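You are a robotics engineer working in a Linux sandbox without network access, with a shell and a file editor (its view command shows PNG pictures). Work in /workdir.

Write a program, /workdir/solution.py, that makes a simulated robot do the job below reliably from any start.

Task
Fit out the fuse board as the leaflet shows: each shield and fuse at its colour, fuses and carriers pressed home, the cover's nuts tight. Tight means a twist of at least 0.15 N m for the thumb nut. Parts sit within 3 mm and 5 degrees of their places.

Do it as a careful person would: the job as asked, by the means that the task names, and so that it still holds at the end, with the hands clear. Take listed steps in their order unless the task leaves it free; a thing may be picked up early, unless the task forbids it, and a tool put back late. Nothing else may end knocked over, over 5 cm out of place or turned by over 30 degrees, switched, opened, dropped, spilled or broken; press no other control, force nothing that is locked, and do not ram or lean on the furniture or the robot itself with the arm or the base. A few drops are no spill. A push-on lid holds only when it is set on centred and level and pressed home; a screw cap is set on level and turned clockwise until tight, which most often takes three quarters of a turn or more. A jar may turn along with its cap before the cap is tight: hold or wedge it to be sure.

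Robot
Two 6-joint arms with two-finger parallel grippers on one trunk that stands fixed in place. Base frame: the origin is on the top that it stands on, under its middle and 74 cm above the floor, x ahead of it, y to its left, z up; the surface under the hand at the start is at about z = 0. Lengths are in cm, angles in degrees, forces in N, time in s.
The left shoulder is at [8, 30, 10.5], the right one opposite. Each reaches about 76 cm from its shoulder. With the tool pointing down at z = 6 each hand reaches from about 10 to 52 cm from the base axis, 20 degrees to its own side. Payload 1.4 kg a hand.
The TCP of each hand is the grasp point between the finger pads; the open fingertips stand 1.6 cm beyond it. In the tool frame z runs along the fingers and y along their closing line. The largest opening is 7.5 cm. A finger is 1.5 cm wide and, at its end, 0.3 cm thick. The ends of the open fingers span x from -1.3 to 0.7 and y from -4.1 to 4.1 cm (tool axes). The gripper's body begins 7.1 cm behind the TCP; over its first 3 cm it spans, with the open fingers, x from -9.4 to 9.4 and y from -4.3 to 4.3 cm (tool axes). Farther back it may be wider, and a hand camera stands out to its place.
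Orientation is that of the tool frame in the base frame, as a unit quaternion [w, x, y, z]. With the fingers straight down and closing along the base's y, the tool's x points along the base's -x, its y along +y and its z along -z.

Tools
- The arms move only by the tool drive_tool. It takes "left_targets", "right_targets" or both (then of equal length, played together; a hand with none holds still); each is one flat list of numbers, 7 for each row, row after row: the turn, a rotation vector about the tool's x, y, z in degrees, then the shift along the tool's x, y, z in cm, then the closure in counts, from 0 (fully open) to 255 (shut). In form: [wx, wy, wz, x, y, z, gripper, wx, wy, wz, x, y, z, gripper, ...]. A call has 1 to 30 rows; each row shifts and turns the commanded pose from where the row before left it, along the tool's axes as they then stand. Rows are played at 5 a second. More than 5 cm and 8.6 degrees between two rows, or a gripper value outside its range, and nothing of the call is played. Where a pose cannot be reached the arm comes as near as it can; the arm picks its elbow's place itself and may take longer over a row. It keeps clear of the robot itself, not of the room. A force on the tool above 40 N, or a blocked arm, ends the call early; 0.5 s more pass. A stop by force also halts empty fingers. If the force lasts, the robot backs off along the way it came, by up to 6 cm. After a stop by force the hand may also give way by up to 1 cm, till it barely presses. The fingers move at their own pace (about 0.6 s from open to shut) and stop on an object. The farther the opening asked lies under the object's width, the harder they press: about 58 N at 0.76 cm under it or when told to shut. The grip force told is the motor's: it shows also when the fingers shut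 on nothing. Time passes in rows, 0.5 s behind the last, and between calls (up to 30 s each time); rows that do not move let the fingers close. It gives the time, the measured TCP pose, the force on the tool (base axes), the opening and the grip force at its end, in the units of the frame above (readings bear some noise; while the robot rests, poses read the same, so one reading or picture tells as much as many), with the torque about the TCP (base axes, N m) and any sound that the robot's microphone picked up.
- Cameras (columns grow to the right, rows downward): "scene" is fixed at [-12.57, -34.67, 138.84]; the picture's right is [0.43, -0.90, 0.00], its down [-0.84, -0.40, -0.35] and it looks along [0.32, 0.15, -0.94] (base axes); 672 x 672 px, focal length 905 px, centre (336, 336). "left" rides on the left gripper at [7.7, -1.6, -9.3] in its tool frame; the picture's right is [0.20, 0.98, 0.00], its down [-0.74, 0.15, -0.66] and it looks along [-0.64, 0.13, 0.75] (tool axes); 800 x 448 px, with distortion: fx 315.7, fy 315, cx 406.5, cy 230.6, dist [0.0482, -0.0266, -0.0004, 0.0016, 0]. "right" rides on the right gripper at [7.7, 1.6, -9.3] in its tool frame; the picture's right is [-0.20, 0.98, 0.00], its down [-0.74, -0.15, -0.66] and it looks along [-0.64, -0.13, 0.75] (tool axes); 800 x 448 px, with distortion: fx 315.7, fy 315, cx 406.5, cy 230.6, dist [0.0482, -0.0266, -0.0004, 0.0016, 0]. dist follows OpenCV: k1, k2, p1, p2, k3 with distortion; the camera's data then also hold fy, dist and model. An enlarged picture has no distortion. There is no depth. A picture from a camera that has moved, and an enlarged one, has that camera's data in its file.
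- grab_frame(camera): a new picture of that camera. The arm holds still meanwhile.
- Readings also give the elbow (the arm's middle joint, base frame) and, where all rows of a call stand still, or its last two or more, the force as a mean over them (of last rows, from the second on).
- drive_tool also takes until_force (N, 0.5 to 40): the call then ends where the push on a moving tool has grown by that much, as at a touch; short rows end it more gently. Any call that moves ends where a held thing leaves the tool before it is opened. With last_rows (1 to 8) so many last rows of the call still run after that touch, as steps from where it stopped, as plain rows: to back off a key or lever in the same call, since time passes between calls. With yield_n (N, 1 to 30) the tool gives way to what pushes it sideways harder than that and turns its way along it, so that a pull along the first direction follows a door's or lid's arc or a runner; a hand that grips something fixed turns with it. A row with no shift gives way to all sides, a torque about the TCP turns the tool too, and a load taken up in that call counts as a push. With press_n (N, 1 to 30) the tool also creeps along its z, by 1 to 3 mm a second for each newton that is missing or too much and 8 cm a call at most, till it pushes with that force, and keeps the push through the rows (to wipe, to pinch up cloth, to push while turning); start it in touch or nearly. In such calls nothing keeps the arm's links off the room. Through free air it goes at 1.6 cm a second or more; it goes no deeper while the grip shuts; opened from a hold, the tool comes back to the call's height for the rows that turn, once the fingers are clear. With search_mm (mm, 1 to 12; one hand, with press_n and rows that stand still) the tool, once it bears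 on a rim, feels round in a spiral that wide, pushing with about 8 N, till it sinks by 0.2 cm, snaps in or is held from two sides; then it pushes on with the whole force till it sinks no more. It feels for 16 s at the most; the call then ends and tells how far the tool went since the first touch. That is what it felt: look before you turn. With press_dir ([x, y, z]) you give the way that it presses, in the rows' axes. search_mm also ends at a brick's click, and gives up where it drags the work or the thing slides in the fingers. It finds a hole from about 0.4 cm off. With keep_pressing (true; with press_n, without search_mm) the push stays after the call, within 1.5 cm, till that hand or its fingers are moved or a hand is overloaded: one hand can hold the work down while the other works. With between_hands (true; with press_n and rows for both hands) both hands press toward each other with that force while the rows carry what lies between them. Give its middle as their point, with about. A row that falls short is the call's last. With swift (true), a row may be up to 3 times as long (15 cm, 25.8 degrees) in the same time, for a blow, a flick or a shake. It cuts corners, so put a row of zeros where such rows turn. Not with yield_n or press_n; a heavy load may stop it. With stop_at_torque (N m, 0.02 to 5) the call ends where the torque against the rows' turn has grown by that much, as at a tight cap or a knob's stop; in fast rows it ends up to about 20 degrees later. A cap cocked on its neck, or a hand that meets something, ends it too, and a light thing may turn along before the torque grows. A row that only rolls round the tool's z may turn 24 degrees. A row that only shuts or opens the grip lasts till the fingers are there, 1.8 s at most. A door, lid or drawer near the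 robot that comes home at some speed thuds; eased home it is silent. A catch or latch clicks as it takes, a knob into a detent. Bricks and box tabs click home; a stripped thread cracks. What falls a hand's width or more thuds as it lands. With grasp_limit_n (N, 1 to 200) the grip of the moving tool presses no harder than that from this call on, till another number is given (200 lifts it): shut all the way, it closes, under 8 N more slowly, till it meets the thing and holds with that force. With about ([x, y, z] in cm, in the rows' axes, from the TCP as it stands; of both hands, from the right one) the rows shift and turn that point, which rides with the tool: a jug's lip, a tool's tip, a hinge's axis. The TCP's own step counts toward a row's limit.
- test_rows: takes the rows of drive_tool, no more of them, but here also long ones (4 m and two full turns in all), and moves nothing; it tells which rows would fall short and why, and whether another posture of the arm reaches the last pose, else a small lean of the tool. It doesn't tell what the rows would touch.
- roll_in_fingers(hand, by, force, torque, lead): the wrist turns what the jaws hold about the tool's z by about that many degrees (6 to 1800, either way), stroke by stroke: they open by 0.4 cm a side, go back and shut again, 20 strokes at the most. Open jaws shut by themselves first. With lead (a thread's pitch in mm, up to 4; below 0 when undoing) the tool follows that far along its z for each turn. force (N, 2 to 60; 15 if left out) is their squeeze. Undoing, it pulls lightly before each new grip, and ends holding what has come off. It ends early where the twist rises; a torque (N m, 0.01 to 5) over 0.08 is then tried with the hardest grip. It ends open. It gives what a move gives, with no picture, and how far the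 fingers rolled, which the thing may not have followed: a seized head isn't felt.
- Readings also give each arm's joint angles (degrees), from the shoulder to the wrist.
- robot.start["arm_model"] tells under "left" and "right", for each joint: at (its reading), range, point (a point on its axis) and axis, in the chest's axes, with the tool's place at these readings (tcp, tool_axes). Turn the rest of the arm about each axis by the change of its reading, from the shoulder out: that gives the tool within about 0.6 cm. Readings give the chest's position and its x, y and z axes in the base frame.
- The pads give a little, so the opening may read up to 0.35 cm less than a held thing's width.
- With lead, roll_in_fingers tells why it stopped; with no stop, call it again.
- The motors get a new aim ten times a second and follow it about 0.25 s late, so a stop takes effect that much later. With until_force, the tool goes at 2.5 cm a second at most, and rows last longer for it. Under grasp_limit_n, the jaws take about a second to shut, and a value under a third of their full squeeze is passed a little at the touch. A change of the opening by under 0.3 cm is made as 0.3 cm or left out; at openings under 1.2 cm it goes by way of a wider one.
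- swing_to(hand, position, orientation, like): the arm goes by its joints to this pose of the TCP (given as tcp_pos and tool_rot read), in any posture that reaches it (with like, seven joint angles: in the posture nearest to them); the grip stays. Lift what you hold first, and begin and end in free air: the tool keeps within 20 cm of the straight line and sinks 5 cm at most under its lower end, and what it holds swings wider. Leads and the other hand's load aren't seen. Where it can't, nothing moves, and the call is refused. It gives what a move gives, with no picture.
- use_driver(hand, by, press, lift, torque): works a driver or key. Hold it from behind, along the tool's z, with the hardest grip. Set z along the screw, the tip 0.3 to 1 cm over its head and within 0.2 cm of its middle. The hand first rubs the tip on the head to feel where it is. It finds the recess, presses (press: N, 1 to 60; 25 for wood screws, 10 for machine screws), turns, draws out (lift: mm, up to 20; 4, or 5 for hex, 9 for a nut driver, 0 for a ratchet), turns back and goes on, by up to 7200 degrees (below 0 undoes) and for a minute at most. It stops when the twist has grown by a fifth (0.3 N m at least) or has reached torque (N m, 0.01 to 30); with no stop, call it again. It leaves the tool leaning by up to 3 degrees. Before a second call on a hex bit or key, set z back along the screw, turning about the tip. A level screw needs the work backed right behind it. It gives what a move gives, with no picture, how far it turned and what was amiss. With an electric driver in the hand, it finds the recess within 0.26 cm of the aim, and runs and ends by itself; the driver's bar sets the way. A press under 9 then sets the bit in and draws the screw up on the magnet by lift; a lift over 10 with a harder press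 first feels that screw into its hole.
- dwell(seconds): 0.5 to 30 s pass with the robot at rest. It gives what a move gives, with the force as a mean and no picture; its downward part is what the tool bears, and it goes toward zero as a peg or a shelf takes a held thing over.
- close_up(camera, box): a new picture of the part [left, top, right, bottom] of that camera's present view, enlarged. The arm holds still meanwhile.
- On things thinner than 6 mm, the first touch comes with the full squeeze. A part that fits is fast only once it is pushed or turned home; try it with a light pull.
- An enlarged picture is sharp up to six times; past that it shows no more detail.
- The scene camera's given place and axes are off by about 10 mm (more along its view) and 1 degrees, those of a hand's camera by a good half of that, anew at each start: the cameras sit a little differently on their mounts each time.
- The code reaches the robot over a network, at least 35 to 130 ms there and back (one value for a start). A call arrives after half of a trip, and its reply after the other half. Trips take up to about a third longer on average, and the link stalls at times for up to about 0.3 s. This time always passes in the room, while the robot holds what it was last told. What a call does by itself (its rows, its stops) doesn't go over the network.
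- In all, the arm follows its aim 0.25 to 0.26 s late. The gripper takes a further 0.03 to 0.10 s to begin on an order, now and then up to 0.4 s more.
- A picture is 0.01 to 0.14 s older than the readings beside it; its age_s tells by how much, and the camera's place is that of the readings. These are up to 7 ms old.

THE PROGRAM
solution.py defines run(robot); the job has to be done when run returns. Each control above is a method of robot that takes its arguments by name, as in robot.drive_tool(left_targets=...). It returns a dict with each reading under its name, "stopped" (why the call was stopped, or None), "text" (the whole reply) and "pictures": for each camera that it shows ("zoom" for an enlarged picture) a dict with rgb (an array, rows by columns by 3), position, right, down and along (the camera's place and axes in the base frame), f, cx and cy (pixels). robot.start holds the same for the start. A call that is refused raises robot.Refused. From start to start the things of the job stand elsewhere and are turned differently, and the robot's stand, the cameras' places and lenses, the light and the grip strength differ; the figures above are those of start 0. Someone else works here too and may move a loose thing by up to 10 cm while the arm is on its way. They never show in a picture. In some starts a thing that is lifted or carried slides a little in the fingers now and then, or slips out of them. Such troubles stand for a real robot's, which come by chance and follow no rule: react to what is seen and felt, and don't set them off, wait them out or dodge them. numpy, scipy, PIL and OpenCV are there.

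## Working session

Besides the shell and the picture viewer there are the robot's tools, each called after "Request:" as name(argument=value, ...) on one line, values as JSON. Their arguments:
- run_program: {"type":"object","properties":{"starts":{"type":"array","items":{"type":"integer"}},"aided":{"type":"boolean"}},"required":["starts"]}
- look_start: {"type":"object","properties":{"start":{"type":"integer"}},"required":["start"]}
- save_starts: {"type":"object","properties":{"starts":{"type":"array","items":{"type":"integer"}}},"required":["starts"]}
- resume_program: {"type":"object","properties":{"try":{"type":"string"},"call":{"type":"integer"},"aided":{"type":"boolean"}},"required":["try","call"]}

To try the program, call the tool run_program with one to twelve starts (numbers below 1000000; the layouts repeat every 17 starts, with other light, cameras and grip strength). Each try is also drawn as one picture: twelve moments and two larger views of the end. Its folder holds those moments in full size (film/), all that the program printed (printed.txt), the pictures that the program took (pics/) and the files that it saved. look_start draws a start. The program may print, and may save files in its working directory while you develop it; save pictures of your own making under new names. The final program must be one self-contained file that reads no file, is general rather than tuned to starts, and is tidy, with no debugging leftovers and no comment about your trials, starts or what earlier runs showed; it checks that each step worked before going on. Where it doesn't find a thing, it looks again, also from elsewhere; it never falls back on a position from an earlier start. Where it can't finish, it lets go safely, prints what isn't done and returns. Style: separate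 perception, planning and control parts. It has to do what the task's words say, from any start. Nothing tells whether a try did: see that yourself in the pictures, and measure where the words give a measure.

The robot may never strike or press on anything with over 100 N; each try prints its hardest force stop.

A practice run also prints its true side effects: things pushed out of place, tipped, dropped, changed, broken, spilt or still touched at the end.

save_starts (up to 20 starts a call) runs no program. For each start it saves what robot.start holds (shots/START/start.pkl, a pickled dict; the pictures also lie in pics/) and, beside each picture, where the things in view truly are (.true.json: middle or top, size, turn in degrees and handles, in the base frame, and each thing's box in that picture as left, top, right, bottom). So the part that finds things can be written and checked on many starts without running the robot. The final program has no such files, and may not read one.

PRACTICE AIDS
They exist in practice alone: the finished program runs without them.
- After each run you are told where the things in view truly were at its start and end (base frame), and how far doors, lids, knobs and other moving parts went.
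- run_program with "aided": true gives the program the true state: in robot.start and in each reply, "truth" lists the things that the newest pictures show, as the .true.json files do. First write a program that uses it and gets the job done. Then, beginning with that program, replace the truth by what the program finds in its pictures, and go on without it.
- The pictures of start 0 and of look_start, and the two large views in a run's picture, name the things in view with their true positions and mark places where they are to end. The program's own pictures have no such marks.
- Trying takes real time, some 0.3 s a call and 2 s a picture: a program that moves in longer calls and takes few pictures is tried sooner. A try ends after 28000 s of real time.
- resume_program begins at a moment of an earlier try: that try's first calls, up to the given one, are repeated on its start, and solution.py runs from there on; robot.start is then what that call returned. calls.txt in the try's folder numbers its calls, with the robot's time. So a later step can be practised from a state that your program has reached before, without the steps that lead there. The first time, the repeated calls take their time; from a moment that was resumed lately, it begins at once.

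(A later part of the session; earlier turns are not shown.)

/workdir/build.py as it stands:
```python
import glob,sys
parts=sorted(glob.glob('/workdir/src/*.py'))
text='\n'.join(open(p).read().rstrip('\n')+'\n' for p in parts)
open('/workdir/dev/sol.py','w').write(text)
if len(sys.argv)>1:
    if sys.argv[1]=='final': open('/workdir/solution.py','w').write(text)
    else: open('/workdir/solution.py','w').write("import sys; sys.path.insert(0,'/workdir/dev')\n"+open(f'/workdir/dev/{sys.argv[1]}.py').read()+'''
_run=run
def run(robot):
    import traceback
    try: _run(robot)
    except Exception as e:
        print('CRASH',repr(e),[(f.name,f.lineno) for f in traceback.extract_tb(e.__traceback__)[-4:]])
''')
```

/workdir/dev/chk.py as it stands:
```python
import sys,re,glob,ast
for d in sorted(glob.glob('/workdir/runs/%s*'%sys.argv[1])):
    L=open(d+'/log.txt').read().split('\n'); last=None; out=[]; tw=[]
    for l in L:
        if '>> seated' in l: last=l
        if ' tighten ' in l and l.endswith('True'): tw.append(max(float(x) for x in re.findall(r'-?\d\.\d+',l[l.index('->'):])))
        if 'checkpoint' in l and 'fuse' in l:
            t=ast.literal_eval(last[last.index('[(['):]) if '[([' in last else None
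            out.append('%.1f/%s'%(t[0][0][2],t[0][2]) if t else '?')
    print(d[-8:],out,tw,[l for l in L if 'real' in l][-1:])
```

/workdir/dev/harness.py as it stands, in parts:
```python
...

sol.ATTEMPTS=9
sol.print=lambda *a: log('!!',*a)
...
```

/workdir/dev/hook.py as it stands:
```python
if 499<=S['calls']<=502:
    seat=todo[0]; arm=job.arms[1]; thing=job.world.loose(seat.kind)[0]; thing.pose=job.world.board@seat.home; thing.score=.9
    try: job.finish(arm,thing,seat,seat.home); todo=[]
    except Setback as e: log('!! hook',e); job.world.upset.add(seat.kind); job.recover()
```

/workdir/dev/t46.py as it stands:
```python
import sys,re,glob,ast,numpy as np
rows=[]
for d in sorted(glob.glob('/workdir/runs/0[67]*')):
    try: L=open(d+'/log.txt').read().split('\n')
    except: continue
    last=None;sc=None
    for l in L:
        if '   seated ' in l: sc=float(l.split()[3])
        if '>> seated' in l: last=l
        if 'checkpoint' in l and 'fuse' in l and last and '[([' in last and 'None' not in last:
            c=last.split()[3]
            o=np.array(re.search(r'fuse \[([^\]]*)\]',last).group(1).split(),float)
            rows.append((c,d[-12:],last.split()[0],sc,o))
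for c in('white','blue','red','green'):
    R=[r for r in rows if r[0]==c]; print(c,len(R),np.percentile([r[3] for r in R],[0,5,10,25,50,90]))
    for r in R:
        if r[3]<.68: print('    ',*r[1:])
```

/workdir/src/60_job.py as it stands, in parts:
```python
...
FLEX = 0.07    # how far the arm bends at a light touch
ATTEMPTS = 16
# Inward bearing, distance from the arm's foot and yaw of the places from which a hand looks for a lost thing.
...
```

Request:
resume_program(try="074_start152", call=499, aided=true)

```text
start 152: the program ran to its end; ended at 853 s after 262 calls; force stops 0; side effects: none; picture: runs/077_start152/film.png
truly, at the start (base frame, cm): white fuse shield middle [51.6, 3.0, 0.5], turned 85.0 degrees; blue fuse shield middle [37.9, -13.6, 0.5], turned -110.0 degrees; red fuse shield middle [36.1, 13.2, 0.5], turned -10.0 degrees; green fuse shield middle [38.1, -3.8, 0.5], turned -77.0 degrees; fuse cover middle [55.1, -55.4, 2.6], turned -18.0 degrees; white cartridge fuse middle [30.8, 0.4, 0.3], turned 161.0 degrees; blue cartridge fuse middle [17.0, -20.5, 0.5], turned -32.0 degrees; red cartridge fuse middle [13.7, -0.2, 0.6], turned -37.0 degrees; green cartridge fuse middle [32.1, -1.9, 0.8], turned -22.0 degrees; fuse carrier middle [11.8, -46.1, 1.6], turned 88.0 degrees; fuse carrier middle [34.6, -53.8, 1.6], turned 104.0 degrees; fuse carrier middle [41.4, -53.2, 1.6], turned -18.0 degrees; fuse carrier middle [8.0, -59.8, 1.6], turned -144.0 degrees; thumb nut middle [38.7, 20.2, 0.7], turned 167.0 degrees; thumb nut middle [16.6, 15.2, 0.7], turned 16.0 degrees; fuse board leaflet middle [52.9, -23.2, 13.3], turned -89.0 degrees
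truly, at the end (base frame, cm): white fuse shield middle [32.5, -24.9, 4.7], turned -90.0 degrees; blue fuse shield middle [32.5, -28.3, 4.7], turned 90.0 degrees; red fuse shield middle [32.5, -31.7, 4.7], turned 90.0 degrees; green fuse shield middle [32.6, -35.1, 4.7], turned 90.0 degrees; fuse cover middle [55.1, -55.4, 2.6], turned -18.0 degrees; white cartridge fuse middle [32.4, -24.9, 6.5], turned -90.0 degrees; blue cartridge fuse middle [17.0, -20.5, 0.5], turned -32.0 degrees; red cartridge fuse middle [13.7, -0.2, 0.6], turned -37.0 degrees; green cartridge fuse middle [32.1, -1.9, 0.8], turned -22.0 degrees; fuse carrier middle [11.8, -46.1, 1.6], turned 88.0 degrees; fuse carrier middle [34.6, -53.8, 1.6], turned 104.0 degrees; fuse carrier middle [41.4, -53.2, 1.6], turned -18.0 degrees; fuse carrier middle [8.0, -59.8, 1.6], turned -144.0 degrees; thumb nut middle [38.7, 20.2, 0.7], turned 167.0 degrees; thumb nut middle [16.6, 15.2, 0.7], turned 16.0 degrees; large burner cap middle [21.5, 83.0, 0.6], turned -90.0 degrees
["[538] !! hook the white fuse isn't home", "[554] !! Trying again: the fingers didn't get hold of the white fuse", "[573] !! Trying again: the fingers didn't get hold of the white fuse", "[592] !! Trying again: the fingers didn't get hold of the white fuse"]
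```

```bash
cd /workdir; cut -c1-190 runs/077_start152/log.txt | grep -v " board r\| board l\|observe [0-9.]*s *$\|   seated\|press" | head -60
```

```text
[514] >> seated white fuse [ -0.    -0.36   0.16 -26.61  -0.69  -3.25] [([32.2, -24.9, 6.6], -123.0, 116, [5.8, 7.4])]
[527] >> seated white fuse [ -0.    -0.35   0.16 -26.48  -0.52  -2.44] [([32.2, -24.9, 6.6], -123.0, 116, [5.8, 7.4])]
[538] >> seated white fuse [ -0.    -0.36   0.16 -26.15  -0.65  -3.07] [([32.2, -24.9, 6.6], -123.0, 117, [5.8, 7.4])]
[538] !! hook the white fuse isn't home
[539] == white fuse t 617
[539]    choose white fuse [ 30.48 -25.38   6.6 ] right cost 1.4 open 2.2 skew 0 lean 1 relay
[547]    thing r 0.88 [ 30.26 -25.37   7.08] slope 24.8 yaw -92.5 white fuse -> [ 30.46 -25.44   6.58] 25 -92 0.88
[549]    thing r 0.89 [ 30.2  -25.4    6.97] slope 24.0 yaw -91.9 white fuse -> [ 30.42 -25.47   6.57] 24 -92 0.89
[552]    shut  z 8.18 F [-1.19 -0.87  0.01] w 0.94
[554] !! Trying again: the fingers didn't get hold of the white fuse
[555]    choose white fuse [ 30.42 -25.47   6.57] right cost 2.0 open 2.2 skew 0 lean 16 relay
[562]    thing r 0.89 [ 30.18 -25.38   7.01] slope 23.5 yaw -91.6 white fuse -> [ 30.46 -25.44   6.61] 24 -92 0.89
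[565]    thing r 0.91 [ 30.19 -25.44   6.79] slope 22.5 yaw -91.8 white fuse -> [ 30.39 -25.49   6.59] 23 -92 0.91
[571]    shut  z 8.26 F [0.47 0.47 0.87] w 0.94
[573] !! Trying again: the fingers didn't get hold of the white fuse
[575]    choose white fuse [ 30.39 -25.49   6.59] right cost 2.8 open 2.2 skew 0 lean 32 relay
[582]    thing r 0.88 [ 30.22 -25.36   6.85] slope 22.4 yaw -91.6 white fuse -> [ 30.54 -25.41   6.55] 22 -92 0.88
[585]    thing r 0.91 [ 30.42 -25.41   6.67] slope 17.1 yaw -89.2 white fuse -> [ 30.74 -25.47   6.47] 17 -89 0.91
[587]    thing r 0.87 [ 30.17 -25.39   6.71] slope 18.8 yaw -89.6 white fuse -> [ 30.56 -25.43   6.51] 19 -90 0.87
[590]    shut  z 8.18 F [-0.02  0.01  0.36] w 0.94
[592] !! Trying again: the fingers didn't get hold of the white fuse
[593]    choose white fuse [ 30.56 -25.43   6.51] right cost 3.6 open 2.9 skew 20 lean 6 relay
[600]    thing r 0.88 [ 30.29 -25.43   7.02] slope 24.1 yaw -90.3 white fuse -> [ 30.5  -25.38   6.62] 24 -90 0.88
[602]    thing r 0.89 [ 30.26 -25.48   6.92] slope 23.7 yaw -90.4 white fuse -> [ 30.44 -25.43   6.62] 24 -90 0.89
[605]    shut  z 8.31 F [-0.03  0.13  0.29] w 0.65
[617]    lower 1.14 z 2.18 F [-1.   0.7  7.9] w 0.5
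[620]    choose white fuse [ 17.82 -55.55   0.32] right cost 0.0 open 3.9 skew 0 lean 0 direct
[625]    thing r 0.93 [ 18.01 -55.79   0.18] slope 3.0 yaw -179.0 white fuse -> [ 17.96 -55.78   0.32] 0 180 0.88
[627]    thing r 0.93 [ 17.92 -55.81   0.37] slope 2.8 yaw -178.3 white fuse -> [ 17.95 -55.83   0.32] 0 -180 0.93
[631]    lower 1.81 z 1.93 F [ 0.5 -0.3  8.5] w 3.89
[635]    shut  z 2.26 F [ 0.25 -0.21  0.14] w 2.2
[637]    held r 0.90 [ 18.15 -55.84   1.98] slope 0.2 yaw -179.5 grip [ -0.01   0.01   1.55   0.33   0.   180.  ] w 2.20
[646]    held r 0.80 [ 30.91 -25.04   8.  ] slope 0.2 yaw -91.4 grip [  0.02   0.01   1.55   0.33   0.   180.  ] w 2.20
[652]    held r 0.77 [ 31.06 -25.25   7.53] slope 0.1 yaw -91.4 grip [  0.02   0.01   1.55   0.33   0.   180.  ] w 2.20
[664]    lower 1.10 z 8.44 F [ 0.4 -0.3  5.9] w 2.2
[668]    held r 0.81 [ 31.12 -25.23   7.1 ] slope 0.2 yaw -91.0 grip [ -0.     0.01   1.53   0.33   0.   180.  ] w 2.20
[683] >> seated white fuse [ 0.   -0.1   0.32 -6.97  0.46  4.33] [([32.4, -24.9, 6.8], -91.0, 130, [6.3, 7.2])]
[687]    held r 0.72 [ 31.08 -25.05   7.16] slope 0.6 yaw -91.2 grip [ -0.02   0.01   1.53   0.33   0.   180.  ] w 2.20
[702] >> seated white fuse [ 0.   -0.18  0.4  -9.58  0.4   3.83] [([32.4, -24.9, 6.9], -95.0, 130, [6.3, 7.4])]
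[706]    held r 0.81 [ 30.87 -25.18   6.99] slope 0.3 yaw -90.8 grip [  0.01  -0.01   1.53   0.33   0.   180.  ] w 2.20
[712]    held r 0.81 [ 31.02 -25.17   7.22] slope 0.1 yaw -91.3 grip [  0.01  -0.     1.53   0.33   0.   180.  ] w 2.20
[724]    held r 0.84 [ 31.37 -25.31   7.62] slope 0.1 yaw -90.9 grip [  0.01  -0.01   1.53   0.33   0.   180.  ] w 2.20
[730]    held r 0.82 [ 30.97 -25.17   7.12] slope 0.3 yaw -91.0 grip [  0.01  -0.01   1.53   0.33   0.   180.  ] w 2.20
[743] >> seated white fuse [ -0.    -0.06   0.4  -10.26  -0.     3.9 ] [([32.5, -24.9, 6.9], -95.0, 129, [6.3, 7.4])]
[758] >> seated white fuse [ 0.   -0.03  0.01  7.5   0.   -4.04] [([32.4, -24.9, 6.5], -90.0, 125, [6.0, 6.9])]
[758] checkpoint whitefuse
```

```bash
cd /workdir && rm dev/hook.py && cp -r src src_bak77 && python3 build.py e_full && python3 lint.py v | tail -3; sed -i 's/^sol.ATTEMPTS=9/sol.ATTEMPTS=12/' dev/harness.py
```

```text
unused: ['start_carrier', 'run', 'start_cover', 'start_nut', 'start_fuse', 'start_shield']
long lines: []
```

Request:
run_program(starts=[158,159,160,161,162,163,164,165], aided=true)

```text
start 158: the program ran to its end; ended at 2162 s after 1544 calls; force stops 0; side effects: none; picture: runs/078_start158/film.png
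truly, at the start (base frame, cm): white fuse shield middle [41.7, 1.1, 0.5], turned -74.0 degrees; blue fuse shield middle [44.9, -11.3, 0.5], turned -84.0 degrees; red fuse shield middle [40.5, 7.7, 0.5], turned -161.0 degrees; green fuse shield middle [36.5, -6.8, 0.5], turned 15.0 degrees; fuse cover middle [36.8, -59.2, 2.6], turned -117.0 degrees; white cartridge fuse middle [26.2, 1.7, 1.3], turned -75.0 degrees; blue cartridge fuse middle [37.4, -12.3, 0.5], turned 134.0 degrees; red cartridge fuse middle [9.5, -10.0, 0.6], turned 16.0 degrees; green cartridge fuse middle [26.0, -6.8, 2.1], turned -90.0 degrees; fuse carrier middle [19.5, -49.5, 1.6], turned -14.0 degrees; fuse carrier middle [12.9, -45.8, 1.6], turned -53.0 degrees; fuse carrier middle [13.1, -61.3, 1.6], turned 148.0 degrees; fuse carrier middle [33.0, -75.3, 1.6], turned -174.0 degrees; thumb nut middle [23.8, 14.2, 0.7], turned -111.0 degrees; thumb nut middle [16.2, 8.0, 0.7], turned -128.0 degrees; fuse board leaflet middle [57.1, -36.5, 13.3], turned -89.0 degrees
truly, at the end (base frame, cm): white fuse shield middle [32.5, -24.9, 4.7], turned 90.0 degrees; red fuse shield middle [32.4, -31.6, 4.7], turned 90.0 degrees; green fuse shield middle [32.5, -35.1, 4.7], turned -90.0 degrees; fuse cover middle [32.6, -30.0, 8.3], turned -90.0 degrees; fuse carrier middle [32.5, -28.3, 6.8], turned -90.0 degrees; fuse carrier middle [32.5, -31.7, 6.8], turned -90.0 degrees; fuse carrier middle [32.5, -24.9, 6.8], turned 90.0 degrees; fuse carrier middle [32.5, -35.1, 6.8], turned 90.0 degrees; thumb nut middle [32.5, -38.3, 9.8], turned 126.0 degrees; thumb nut middle [32.5, -21.7, 9.8], turned 84.0 degrees
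1 setbacks; [1544] !! The fuse board is fitted out.

start 159: the program ran to its end; ended at 2092 s after 1625 calls; force stops 0; side effects: none; picture: runs/078_start159/film.png
truly, at the start (base frame, cm): white fuse shield middle [50.1, 15.2, 0.5], turned -68.0 degrees; blue fuse shield middle [44.6, 1.8, 0.5], turned -57.0 degrees; red fuse shield middle [48.4, 21.8, 0.5], turned -75.0 degrees; green fuse shield middle [37.2, 11.3, 0.5], turned -101.0 degrees; fuse cover middle [36.7, -43.3, 2.6], turned 91.0 degrees; white cartridge fuse middle [14.0, -1.4, 0.3], turned -25.0 degrees; blue cartridge fuse middle [21.0, -4.9, 0.5], turned -61.0 degrees; red cartridge fuse middle [31.1, 14.2, 0.6], turned 95.0 degrees; green cartridge fuse middle [30.2, 9.7, 1.4], turned -96.0 degrees; fuse carrier middle [19.4, -11.3, 1.6], turned 149.0 degrees; fuse carrier middle [20.9, -35.2, 1.6], turned 37.0 degrees; fuse carrier middle [12.7, -48.5, 1.6], turned 27.0 degrees; thumb nut middle [29.7, 27.1, 0.7], turned 83.0 degrees; thumb nut middle [17.2, 30.2, 0.7], turned -15.0 degrees; fuse rest middle [26.0, 15.0, 1.2], turned -90.0 degrees; fuse board leaflet middle [59.5, -16.8, 13.3], turned -90.0 degrees
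truly, at the end (base frame, cm): white fuse shield middle [32.5, -4.8, 4.7], turned -90.0 degrees; blue fuse shield middle [32.5, -8.3, 4.7], turned -90.0 degrees; red fuse shield middle [32.6, -11.7, 4.7], turned -90.0 degrees; green fuse shield middle [32.6, -15.0, 4.7], turned -90.0 degrees; fuse cover middle [32.5, -10.0, 8.3], turned 91.0 degrees; fuse carrier middle [32.5, -4.9, 6.8], turned 90.0 degrees; fuse carrier middle [32.5, -8.3, 6.8], turned 90.0 degrees; fuse carrier middle [32.5, -15.1, 6.8], turned 90.0 degrees; fuse carrier middle [32.5, -11.7, 6.8], turned -90.0 degrees; thumb nut middle [32.5, -1.7, 9.8], turned 14.0 degrees; thumb nut middle [32.5, -18.3, 9.8], turned 129.0 degrees; fuse rest middle [26.0, 15.0, 1.2], turned -90.0 degrees
2 setbacks; [1625] !! The fuse board is fitted out.

start 160: the program ran to its end; ended at 1906 s after 1431 calls; force stops 0; side effects: none; picture: runs/078_start160/film.png
truly, at the start (base frame, cm): white fuse shield middle [29.6, -10.3, 0.5], turned -88.0 degrees; blue fuse shield middle [35.6, -12.9, 0.5], turned -174.0 degrees; red fuse shield middle [50.3, 4.7, 0.5], turned -128.0 degrees; green fuse shield middle [39.2, -5.3, 0.5], turned -109.0 degrees; fuse cover middle [35.5, -61.5, 2.6], turned -102.0 degrees; white cartridge fuse middle [6.7, -8.3, 0.3], turned 19.0 degrees; blue cartridge fuse middle [17.7, -12.8, 0.5], turned 22.0 degrees; red cartridge fuse middle [20.0, 7.4, 0.6], turned 9.0 degrees; green cartridge fuse middle [17.3, -8.3, 0.8], turned 16.0 degrees; fuse carrier middle [12.4, -46.0, 1.6], turned 5.0 degrees; fuse carrier middle [4.2, -53.3, 1.6], turned 67.0 degrees; fuse carrier middle [16.5, -53.2, 1.6], turned -53.0 degrees; fuse carrier middle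 [17.9, -61.5, 1.6], turned 36.0 degrees; thumb nut middle [24.5, -2.8, 0.7], turned 148.0 degrees; thumb nut middle [27.6, 2.8, 0.7], turned -81.0 degrees; fuse board leaflet middle [58.7, -28.0, 13.3], turned -106.0 degrees
truly, at the end (base frame, cm): white fuse shield middle [32.5, -25.0, 4.7], turned -90.0 degrees; red fuse shield middle [32.5, -31.7, 4.7], turned -90.0 degrees; green fuse shield middle [32.5, -35.2, 4.7], turned 90.0 degrees; fuse cover middle [32.6, -30.0, 8.3], turned -90.0 degrees; fuse carrier middle [32.5, -28.3, 6.8], turned -90.0 degrees; fuse carrier middle [32.5, -24.9, 6.8], turned -90.0 degrees; fuse carrier middle [32.5, -35.1, 6.8], turned -90.0 degrees; fuse carrier middle [32.5, -31.7, 6.8], turned -90.0 degrees; thumb nut middle [32.5, -38.3, 9.8], turned 169.0 degrees; thumb nut middle [32.5, -21.7, 9.8], turned -176.0 degrees; fuse rest middle [13.3, -12.0, 1.2], turned -74.0 degrees
6 setbacks; [1431] !! The fuse board is fitted out.

start 161: the program ran to its end; ended at 2298 s after 1763 calls; force stops 0; side effects: none; picture: runs/078_start161/film.png
truly, at the start (base frame, cm): white fuse shield middle [37.3, 28.9, 0.5], turned -93.0 degrees; blue fuse shield middle [34.8, 17.7, 0.5], turned -4.0 degrees; red fuse shield middle [48.9, 38.5, 0.5], turned 80.0 degrees; green fuse shield middle [44.0, 24.8, 0.5], turned -176.0 degrees; fuse cover middle [30.5, -33.4, 2.6], turned -88.0 degrees; blue cartridge fuse middle [16.4, 13.0, 1.1], turned -45.0 degrees; red cartridge fuse middle [24.0, 28.3, 1.2], turned -30.0 degrees; green cartridge fuse middle [32.3, 23.5, 0.8], turned -107.0 degrees; fuse carrier middle [18.9, -11.2, 1.6], turned -116.0 degrees; fuse carrier middle [21.2, -18.1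, 1.6], turned 180.0 degrees; fuse carrier middle [22.1, -36.4, 1.6], turned -126.0 degrees; fuse carrier middle [14.5, -45.6, 1.6], turned -7.0 degrees; thumb nut middle [33.6, 51.0, 0.7], turned 85.0 degrees; fuse rest middle [21.8, 19.7, 1.2], turned -117.0 degrees; fuse board leaflet middle [57.4, -3.7, 13.3], turned -82.0 degrees
truly, at the end (base frame, cm): white fuse shield middle [32.5, 5.1, 4.7], turned 90.0 degrees; blue fuse shield middle [32.5, 1.8, 4.7], turned -90.0 degrees; red fuse shield middle [32.5, -1.6, 4.7], turned -90.0 degrees; green fuse shield middle [32.5, -5.1, 4.7], turned 90.0 degrees; fuse cover middle [32.6, -0.1, 8.3], turned -90.0 degrees; green cartridge fuse middle [32.5, -5.1, 7.0], turned -90.0 degrees; fuse carrier middle [32.5, 5.1, 6.8], turned -90.0 degrees; fuse carrier middle [32.5, 1.7, 6.8], turned -90.0 degrees; fuse carrier middle [32.5, -1.7, 6.8], turned -90.0 degrees; fuse carrier middle [32.5, -5.1, 6.8], turned 90.0 degrees; thumb nut middle [32.5, 8.3, 9.8], turned -164.0 degrees; thumb nut middle [32.5, -8.3, 9.8], turned 153.0 degrees; fuse rest middle [21.8, 19.7, 1.2], turned -117.0 degrees
0 setbacks; [1763] !! The fuse board is fitted out.

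start 162: the program ran to its end; ended at 1880 s after 1502 calls; force stops 0; side effects: none; picture: runs/078_start162/film.png
truly, at the start (base frame, cm): white fuse shield middle [46.6, 39.5, 0.5], turned 18.0 degrees; blue fuse shield middle [42.3, 30.9, 0.5], turned -71.0 degrees; red fuse shield middle [43.1, 48.4, 0.5], turned -178.0 degrees; green fuse shield middle [38.2, 41.5, 0.5], turned -6.0 degrees; fuse cover middle [38.0, -18.5, 2.6], turned 117.0 degrees; white cartridge fuse middle [23.7, 45.4, 0.3], turned 135.0 degrees; blue cartridge fuse middle [20.1, 23.1, 0.5], turned -171.0 degrees; red cartridge fuse middle [13.7, 45.5, 0.6], turned -56.0 degrees; green cartridge fuse middle [31.4, 34.8, 0.8], turned -130.0 degrees; fuse carrier middle [24.5, -14.5, 1.6], turned -6.0 degrees; fuse carrier middle [26.5, -22.7, 1.6], turned 174.0 degrees; fuse carrier middle [7.9, -15.5, 1.6], turned 83.0 degrees; fuse carrier middle [30.1, -43.4, 1.6], turned 36.0 degrees; thumb nut middle [28.2, 49.6, 0.7], turned -150.0 degrees; thumb nut middle [14.1, 35.3, 0.7], turned -70.0 degrees; fuse rest middle [26.0, 35.0, 1.2], turned -90.0 degrees
truly, at the end (base frame, cm): blue fuse shield middle [32.5, 11.7, 4.7], turned -90.0 degrees; red fuse shield middle [32.6, 8.3, 4.7], turned 90.0 degrees; green fuse shield middle [32.5, 4.9, 4.7], turned -90.0 degrees; fuse cover middle [32.5, 10.1, 8.3], turned 90.0 degrees; white cartridge fuse middle [32.5, 15.1, 6.5], turned -90.0 degrees; green cartridge fuse middle [32.5, 4.9, 7.0], turned 90.0 degrees; fuse carrier middle [32.5, 11.7, 6.8], turned -90.0 degrees; fuse carrier middle [32.5, 4.9, 6.8], turned -90.0 degrees; fuse carrier middle [32.5, 15.1, 6.8], turned 90.0 degrees; fuse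 carrier middle [32.5, 8.3, 6.8], turned 90.0 degrees; thumb nut middle [32.5, 18.3, 9.8], turned 23.0 degrees; thumb nut middle [32.5, 1.7, 9.8], turned 124.0 degrees; fuse rest middle [26.0, 35.0, 1.2], turned -90.0 degrees
0 setbacks; [1502] !! The fuse board is fitted out.

start 163: the program ran to its end; ended at 1885 s after 1482 calls; force stops 0; side effects: none; picture: runs/078_start163/film.png
truly, at the start (base frame, cm): white fuse shield middle [30.7, 3.3, 0.5], turned -81.0 degrees; blue fuse shield middle [43.4, -22.1, 0.5], turned -31.0 degrees; red fuse shield middle [41.9, 5.6, 0.5], turned -60.0 degrees; green fuse shield middle [46.3, -2.6, 0.5], turned 69.0 degrees; fuse cover middle [41.1, -59.8, 2.6], turned -63.0 degrees; white cartridge fuse middle [39.2, -9.7, 0.3], turned 71.0 degrees; blue cartridge fuse middle [36.3, -13.2, 0.5], turned -71.0 degrees; red cartridge fuse middle [23.6, -3.8, 1.9], turned -106.0 degrees; green cartridge fuse middle [32.2, -2.8, 0.8], turned -64.0 degrees; fuse carrier middle [12.4, -47.1, 1.6], turned 81.0 degrees; fuse carrier middle [9.7, -57.3, 1.6], turned 103.0 degrees; fuse carrier middle [25.9, -64.9, 1.6], turned -33.0 degrees; fuse carrier middle [26.6, -78.1, 1.6], turned -124.0 degrees; thumb nut middle [30.8, 8.2, 0.7], turned -121.0 degrees; fuse board leaflet middle [62.9, -40.1, 13.3], turned -83.0 degrees; fuse rest middle [22.2, -9.0, 1.2], turned -106.0 degrees
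truly, at the end (base frame, cm): blue fuse shield middle [32.5, -28.3, 4.7], turned -91.0 degrees; red fuse shield middle [32.6, -31.7, 4.7], turned -90.0 degrees; green fuse shield middle [32.6, -35.1, 4.7], turned -90.0 degrees; fuse cover middle [32.5, -29.9, 8.3], turned -90.0 degrees; fuse carrier middle [32.5, -28.3, 6.8], turned 89.0 degrees; fuse carrier middle [32.5, -24.9, 6.8], turned -90.0 degrees; fuse carrier middle [32.5, -31.7, 6.8], turned -90.0 degrees; fuse carrier middle [32.5, -35.1, 6.8], turned -90.0 degrees; thumb nut middle [32.5, -21.7, 9.8], turned 74.0 degrees; thumb nut middle [32.5, -38.3, 9.8], turned 125.0 degrees; large burner base middle [39.5, 82.5, 1.2], turned -90.0 degrees
1 setbacks; [1482] !! The fuse board is fitted out.

start 164: the program ran to its end; ended at 2101 s after 1683 calls; force stops 0; side effects: none; picture: runs/078_start164/film.png
truly, at the start (base frame, cm): white fuse shield middle [38.4, 60.3, 0.5], turned -81.0 degrees; blue fuse shield middle [37.5, 47.8, 0.5], turned -155.0 degrees; red fuse shield middle [45.2, 66.9, 0.5], turned 128.0 degrees; green fuse shield middle [40.9, 54.5, 0.5], turned -75.0 degrees; fuse cover middle [39.5, 1.7, 2.6], turned 144.0 degrees; white cartridge fuse middle [6.9, 48.8, 0.3], turned -149.0 degrees; blue cartridge fuse middle [18.3, 42.5, 0.5], turned 127.0 degrees; red cartridge fuse middle [31.5, 61.8, 0.6], turned -172.0 degrees; green cartridge fuse middle [20.2, 53.2, 0.8], turned -179.0 degrees; fuse carrier middle [13.8, 22.7, 1.6], turned -158.0 degrees; fuse carrier middle [8.3, 9.8, 1.6], turned -35.0 degrees; fuse carrier middle [14.9, 5.8, 1.6], turned -125.0 degrees; fuse carrier middle [23.5, -12.3, 1.6], turned -67.0 degrees; thumb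 nut middle [38.7, 75.1, 0.7], turned -141.0 degrees; thumb nut middle [31.9, 70.2, 0.7], turned -39.0 degrees; fuse rest middle [26.0, 55.0, 1.2], turned -90.0 degrees
truly, at the end (base frame, cm): white fuse shield middle [32.6, 35.1, 4.7], turned 90.0 degrees; red fuse shield middle [32.6, 28.3, 4.7], turned -90.0 degrees; green fuse shield middle [32.5, 24.9, 4.7], turned 90.0 degrees; fuse cover middle [32.6, 30.1, 8.3], turned -90.0 degrees; blue cartridge fuse middle [32.5, 31.7, 6.7], turned -90.0 degrees; red cartridge fuse middle [32.4, 28.3, 6.8], turned 90.0 degrees; green cartridge fuse middle [32.4, 24.9, 7.0], turned 90.0 degrees; fuse carrier middle [32.5, 24.9, 6.8], turned -90.0 degrees; fuse carrier middle [32.5, 31.7, 6.8], turned -90.0 degrees; fuse carrier middle [32.5, 28.3, 6.8], turned 90.0 degrees; fuse carrier middle [32.5, 35.1, 6.8], turned 90.0 degrees; thumb nut middle [32.5, 21.7, 9.8], turned 170.0 degrees; thumb nut middle [32.5, 38.3, 9.8], turned -143.0 degrees; fuse rest middle [26.0, 55.0, 1.2], turned -90.0 degrees
3 setbacks; [1683] !! The fuse board is fitted out.

start 165: the program ran to its end; ended at 2103 s after 1651 calls; force stops 0; side effects: none; picture: runs/078_start165/film.png
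truly, at the start (base frame, cm): white fuse shield middle [45.9, 29.0, 0.5], turned 134.0 degrees; blue fuse shield middle [40.8, 16.8, 0.5], turned -113.0 degrees; red fuse shield middle [38.4, 40.8, 0.5], turned -106.0 degrees; green fuse shield middle [41.6, 22.6, 0.5], turned -95.0 degrees; fuse cover middle [48.1, -30.6, 2.6], turned -10.0 degrees; white cartridge fuse middle [45.1, 35.9, 0.3], turned -157.0 degrees; blue cartridge fuse middle [28.6, 17.8, 0.5], turned -24.0 degrees; red cartridge fuse middle [39.9, 30.5, 0.6], turned 38.0 degrees; green cartridge fuse middle [22.7, 22.4, 2.1], turned -91.0 degrees; fuse carrier middle [31.5, -24.5, 1.6], turned -95.0 degrees; fuse carrier middle [12.2, -18.3, 1.6], turned -158.0 degrees; fuse carrier middle [29.9, -37.0, 1.6], turned -87.0 degrees; fuse carrier middle [17.1, -44.5, 1.6], turned -84.0 degrees; thumb nut middle [25.8, 49.9, 0.7], turned -134.0 degrees; thumb nut middle [21.6, 36.1, 0.7], turned 68.0 degrees; fuse rest middle [22.8, 24.2, 1.2], turned -91.0 degrees
truly, at the end (base frame, cm): white fuse shield middle [32.6, 5.2, 4.7], turned 90.0 degrees; blue fuse shield middle [32.5, 1.7, 4.7], turned 90.0 degrees; red fuse shield middle [32.6, -1.6, 4.7], turned 90.0 degrees; green fuse shield middle [32.5, -5.0, 4.7], turned -90.0 degrees; fuse cover middle [32.6, -0.1, 8.3], turned -90.0 degrees; white cartridge fuse middle [32.5, 5.1, 6.5], turned 90.0 degrees; red cartridge fuse middle [32.5, -1.7, 6.8], turned 90.0 degrees; fuse carrier middle [32.5, 1.7, 6.8], turned -90.0 degrees; fuse carrier middle [32.5, -1.7, 6.8], turned -90.0 degrees; fuse carrier middle [32.5, 5.1, 6.8], turned 91.0 degrees; fuse carrier middle [32.5, -5.1, 6.8], turned 90.0 degrees; thumb nut middle [32.5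, 8.3, 9.8], turned 166.0 degrees; thumb nut middle [32.5, -8.3, 9.8], turned -86.0 degrees; fuse rest middle [22.8, 24.4, 1.2], turned -91.0 degrees
0 setbacks; [1651] !! The fuse board is fitted out.
```

```bash
cd /workdir; python3 dev/chk.py 078; grep '!!' runs/078*/log.txt | grep -v "fitted out" | cut -c6-170; python3 dev/t46.py | tail -8
```

```text
start158 ['6.5/25', '6.7/1', '6.8/1', '7.0/0'] [0.42, 0.37] ['[1544] real 1701']
start159 ['6.5/2', '6.7/1', '6.8/2', '7.0/0'] [0.4, 0.37] ['[1625] real 1512']
start160 ['6.5/103', '6.7/14', '6.8/1', '7.0/25'] [0.36, 0.36] ['[1431] real 1461']
start161 ['6.5/25', '6.7/130', '6.8/1', '7.0/1'] [0.36, 0.48] ['[1763] real 1632']
start162 ['6.5/3', '6.7/1', '6.8/1', '7.0/1'] [0.36, 0.38] ['[1502] real 1331']
start163 ['6.5/3', '6.7/1', '6.8/1', '7.0/1'] [0.37, 0.36] ['[1482] real 1420']
start164 ['6.5/106', '6.7/1', '6.8/0', '7.0/1'] [0.36, 0.4] ['[1683] real 1590']
start165 ['6.5/2', '6.7/79', '6.8/1', '7.0/1'] [0.37, 0.37] ['[1651] real 1553']
078_start158/log.txt:[299] !! Trying again: the left arm stopped: stopped in row 3 (left hand): the held thing left the tool; the commanded pose is now the measured 
078_start159/log.txt:[242] !! Trying again: the green shield has gone
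078_start159/log.txt:[911] !! Trying again: the right arm stopped: stopped in row 3 (right hand): the held thing left the tool; the commanded pose is now the measure
078_start160/log.txt:[260] !! Trying again: no hand can take the white fuse
078_start160/log.txt:[283] !! Trying again: the white fuse isn't where it was
078_start160/log.txt:[307] !! Trying again: the white fuse isn't where it was
078_start160/log.txt:[322] !! Trying again: no hand can take the white fuse
078_start160/log.txt:[362] !! Trying again: no hand can take the white fuse
078_start160/log.txt:[369] !! Trying again: no hand can take the white fuse
078_start163/log.txt:[1274] !! Trying again: the right arm stopped: stopped in row 3 (right hand): the held thing left the tool; the commanded pose is now the measur
078_start164/log.txt:[302] !! Trying again: the white fuse has gone
078_start164/log.txt:[314] !! Trying again: the white fuse isn't where it was
078_start164/log.txt:[651] !! Trying again: the blue fuse won't start in its clips
white 56 [0.58   0.765  0.785  0.8575 0.89   0.93  ]
     074_start152 [504] 0.58 [ -0.     0.09   0.03 -13.92   0.06   0.52]
blue 54 [0.72   0.7365 0.743  0.78   0.83   0.89  ]
red 54 [0.76   0.7665 0.783  0.81   0.83   0.867 ]
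green 53 [0.73  0.81  0.82  0.83  0.85  0.898]
```

```bash
cd /workdir && grep -m1 known runs/078_start160/log.txt | cut -c1-900; awk -F'[][]' '$2>=240 && $2<=440' runs/078_start160/log.txt | grep -v " board r\| board l\|observe [0-9.]*s *$\|   seated\|press\|held" | cut -c1-170 | head -50; echo;  awk -F'[][]' '$2>=285 && $2<=720' runs/078_start164/log.txt | grep -v " board r\| board l\|observe [0-9.]*s *$\|   seated\|press\|held" | cut -c1-170 | head -60
```

```text
[56]    known [('rest', [12.7, -11.7, 1.2], np.float64(0.96)), ('cover', [34.6, -61.2, 2.6], np.float64(0.94)), ('carrier', [3.4, -53.1, 1.6], np.float64(0.95)), ('white shield', [28.6, -10.2, 0.5], np.float64(0.95)), ('blue shield', [34.6, -12.7, 0.5], np.float64(0.97)), ('red shield', [49.2, 4.8, 0.5], np.float64(0.91)), ('green shield', [38.1, -5.2, 0.5], np.float64(0.97)), ('nut', [26.5, 2.9, 0.7], np.float64(0.93)), ('nut', [23.4, -2.7, 0.7], np.float64(0.91)), ('white fuse', [54.5, -5.9, 0.3], np.float64(0.71)), ('blue fuse', [16.7, -12.6, 0.5], np.float64(0.78)), ('red fuse', [18.9, 7.5, 0.6], np.float64(0.92)), ('green fuse', [16.2, -8.2, 0.8], np.float64(0.88))]
[255]    lower 0.10 z 5.84 F [ 0.9 -0.7  4. ] w 5.21
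[260] >> seated green shield [ 0.   -0.01  0.04  0.75  0.32  0.36] [([32.5, -35.2, 4.7], 90.0, 0, [4.2, 5.2])]
[260] checkpoint greenshield
[260] == white fuse t 0
[260] !! Trying again: no hand can take the white fuse
[276]    observe 4.4s white fuse [36.5, -48.1, 0.3] 0.62
[276]    choose white fuse [ 36.5  -48.15   0.32] right cost 1.5 open 3.9 skew 0 lean 5 direct
[283]    thing r 0.55 [ 36.94 -45.95   0.85] slope 23.0 yaw 178.5 white fuse -> [ 36.5  -48.15   0.32] 0 82 0.62
[283] !! Trying again: the white fuse isn't where it was
[298]    observe 3.8s white fuse [36.5, -48.1, 0.3] 0.73
[298]    choose white fuse [ 36.52 -48.15   0.32] right cost 1.4 open 3.9 skew 0 lean 5 direct
[307]    thing r 0.43 [ 36.86 -45.82   1.12] slope 22.4 yaw 178.5 white fuse -> [ 36.52 -48.15   0.32] 0 82 0.73
[307] !! Trying again: the white fuse isn't where it was
[322]    observe 5.8s white fuse [47.7, -30.2, 0.3] 0.62
[322] !! Trying again: no hand can take the white fuse
[329]    observe 0.7s carrier [11.8, -45.8, 1.6] 0.96; carrier [17.4, -61.2, 1.6] 0.96; carrier [16.0, -52.9, 1.6] 0.94
[359]    observe 1.2s white fuse [48.7, -26.1, 0.3] 0.59
[361]    observe 7.3s red fuse [19.2, 8.7, 0.6] 0.92
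[362] !! Trying again: no hand can take the white fuse
[367]    observe 0.4s white fuse [45.9, -35.9, 0.3] 0.61
[369]    observe 0.6s white fuse [47.2, -31.9, 0.3] 0.59
[369] !! Trying again: no hand can take the white fuse
[375]    observe 4.9s white fuse [5.5, -7.7, 0.3] 0.85
[381]    choose white fuse [ 5.5  -7.67  0.32] right cost 4.5 open 2.5 skew 10 lean 30 relay
[386]    thing r 0.93 [ 5.67 -8.04  0.96] slope 0.0 yaw 19.7 white fuse -> [ 5.42 -7.46  0.32] 0 20 0.93
[389]    thing r 0.96 [ 5.69 -8.12  0.92] slope 0.0 yaw 19.9 white fuse -> [ 5.31 -7.22  0.32] 0 20 0.96
[391]    thing r 0.96 [ 5.67 -8.1   0.93] slope 0.0 yaw 20.0 white fuse -> [ 5.3  -7.22  0.32] 0 20 0.96
[394]    lower 2.05 z 2.31 F [ 1.3 -4.5 11.1] w 2.55
[396]    shut  z 2.37 F [-0.45  0.11 -0.13] w 0.51
[407]    lower 1.07 z 2.03 F [-0.8 -1.9  4.8] w 0.51
[410]    choose white fuse [26.03 -9.66  0.32] right cost 0.0 open 3.9 skew 0 lean 0 direct
[415]    thing r 0.94 [26.2  -9.31  0.16] slope 5.1 yaw -19.2 white fuse -> [26.12 -9.29  0.32] 0 -21 0.91
[417]    thing r 0.94 [26.16 -9.4   0.2 ] slope 2.9 yaw -18.7 white fuse -> [26.08 -9.37  0.32] 0 -21 0.81
[422]    lower 1.66 z 1.78 F [ 0.6 -1.9  6.9] w 3.89
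[427]    shut  z 2.02 F [-0.59 -0.27  0.28] w 2.18

[286]    lower 0.05 z 5.81 F [-0.9 -0.9  2.9] w 5.23
[291] >> seated green shield [-0.   -0.04 -0.02  0.62 -1.16 -0.13] [([32.5, 24.9, 4.7], 90.0, 0, [4.2, 5.2])]
[291] checkpoint greenshield
[291] == white fuse t 0
[295]    choose white fuse [ 4.91 48.49  0.32] left cost 0.0 open 3.9 skew 0 lean 0 direct
[300]    thing l 0.93 [ 5.19 49.04  0.33] slope 2.8 yaw 29.4 white fuse -> [ 5.19 49.06  0.32] 0 31 0.93
[302]    thing l 0.03 [ 5.29 48.78  0.2 ] slope 1.0 yaw 31.0 white fuse -> [ 5.19 49.06  0.32] 0 31 0.93
[302] !! Trying again: the white fuse has gone
[306]    observe 0.9s white fuse [30.1, 61.6, 0.3] 0.82
[308]    choose white fuse [30.12 61.6   0.32] left cost 3.0 open 3.3 skew 0 lean 5 direct
[313]    observe 1.4s white fuse [30.1, 61.6, 0.3] 0.20
[314]    thing l 0.41 [28.61 61.18  0.64] slope 22.5 yaw 97.2 white fuse -> [30.12 61.6   0.32] 0 117 0.20
[314] !! Trying again: the white fuse isn't where it was
[399]    observe 1.2s rest [23.8, 54.4, 1.1] 0.91
[411]    observe 2.4s white fuse [-0.3, 43.1, 0.3] 0.76
[415]    choose white fuse [-0.33 43.11  0.32] left cost 0.0 open 3.9 skew 0 lean 0 direct
[420]    thing l 0.93 [-0.39 43.7   0.38] slope 6.6 yaw 33.8 white fuse -> [-0.34 43.7   0.32] 0 31 0.91
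[423]    thing l 0.93 [-0.36 43.61  0.46] slope 3.3 yaw 28.8 white fuse -> [-0.32 43.67  0.32] 0 31 0.86
[427]    lower 2.00 z 2.12 F [ 3.  -0.8 12. ] w 3.89
[432]    shut  z 2.69 F [-0.34  0.33  0.69] w 0.0
[436]    shut  z 2.47 F [-0.17  0.27  0.22] w 2.18
[464]    lower 1.05 z 8.39 F [ 0.5 -1.5  6.6] w 2.18
[483] >> seated white fuse [ 0.   -0.1   0.22 -6.7  -0.   -5.14] [([32.4, 35.1, 6.7], -82.0, 102, [6.3, 7.1])]
[499] >> seated white fuse [-0.   -0.05  0.01 -2.93  0.   -1.67] [([32.4, 35.1, 6.5], -90.0, 106, [6.1, 6.8])]
[499] checkpoint whitefuse
[499] == blue fuse t 0
[504]    choose blue fuse [16.52 42.49  0.52] left cost 0.0 open 4.2 skew 0 lean 0 direct
[509]    thing l 0.89 [16.54 42.68  0.28] slope 2.9 yaw 126.1 blue fuse -> [16.61 42.62  0.52] 0 127 0.84
[512]    thing l 0.94 [16.46 42.77  0.17] slope 0.0 yaw 127.3 blue fuse -> [16.6  42.64  0.52] 0 127 0.94
[517]    lower 1.55 z 1.67 F [-1.9 -1.1 10.4] w 4.27
[522]    shut  z 2.08 F [-0.28 -0.14 -0.18] w 2.5
[548]    lower 1.01 z 8.55 F [ 0.7 -1.3  5.4] w 2.5
[567] >> seated blue fuse [ 0.   -0.1   0.42 -6.31  0.   -3.52] [([32.5, 31.7, 7.1], -90.0, 1, [6.6, 7.6])]
[585] >> seated blue fuse [ 0.   -0.09  0.43 -6.78  0.   -3.84] [([32.5, 31.7, 7.1], -90.0, 1, [6.6, 7.6])]
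[609] >> seated blue fuse [0.   0.2  0.84 1.45 0.   0.68] [([32.7, 31.6, 7.3], -90.0, 2, [6.8, 7.9])]
[627] >> seated blue fuse [ 0.   -0.09  0.46 -5.7  -0.   -3.82] [([32.5, 31.7, 7.1], -90.0, 1, [6.6, 7.6])]
[651] >> seated blue fuse [ 0.   -0.11  0.45 -5.47 -0.45 -4.3 ] [([32.4, 31.7, 7.1], -90.0, 1, [6.6, 7.6])]
[651] !! Trying again: the blue fuse won't start in its clips
[675]    lower 1.06 z 8.53 F [ 0.1 -0.2  6.3] w 2.5
[694] >> seated blue fuse [ 0.   -0.11  0.44 -5.57 -0.45 -4.22] [([32.4, 31.7, 7.1], -90.0, 1, [6.6, 7.6])]
[713] >> seated blue fuse [ 0.   -0.02  0.46 -5.72  0.   -3.48] [([32.5, 31.7, 7.1], -90.0, 1, [6.6, 7.6])]
```

```bash
cd /workdir && sed -i 's/^ATTEMPTS = 16/ATTEMPTS = 24/' src/60_job.py && python3 build.py e_full; df -h /workdir | tail -1
```

```text
/dev/vda        252G   29G   53G  36% /
```

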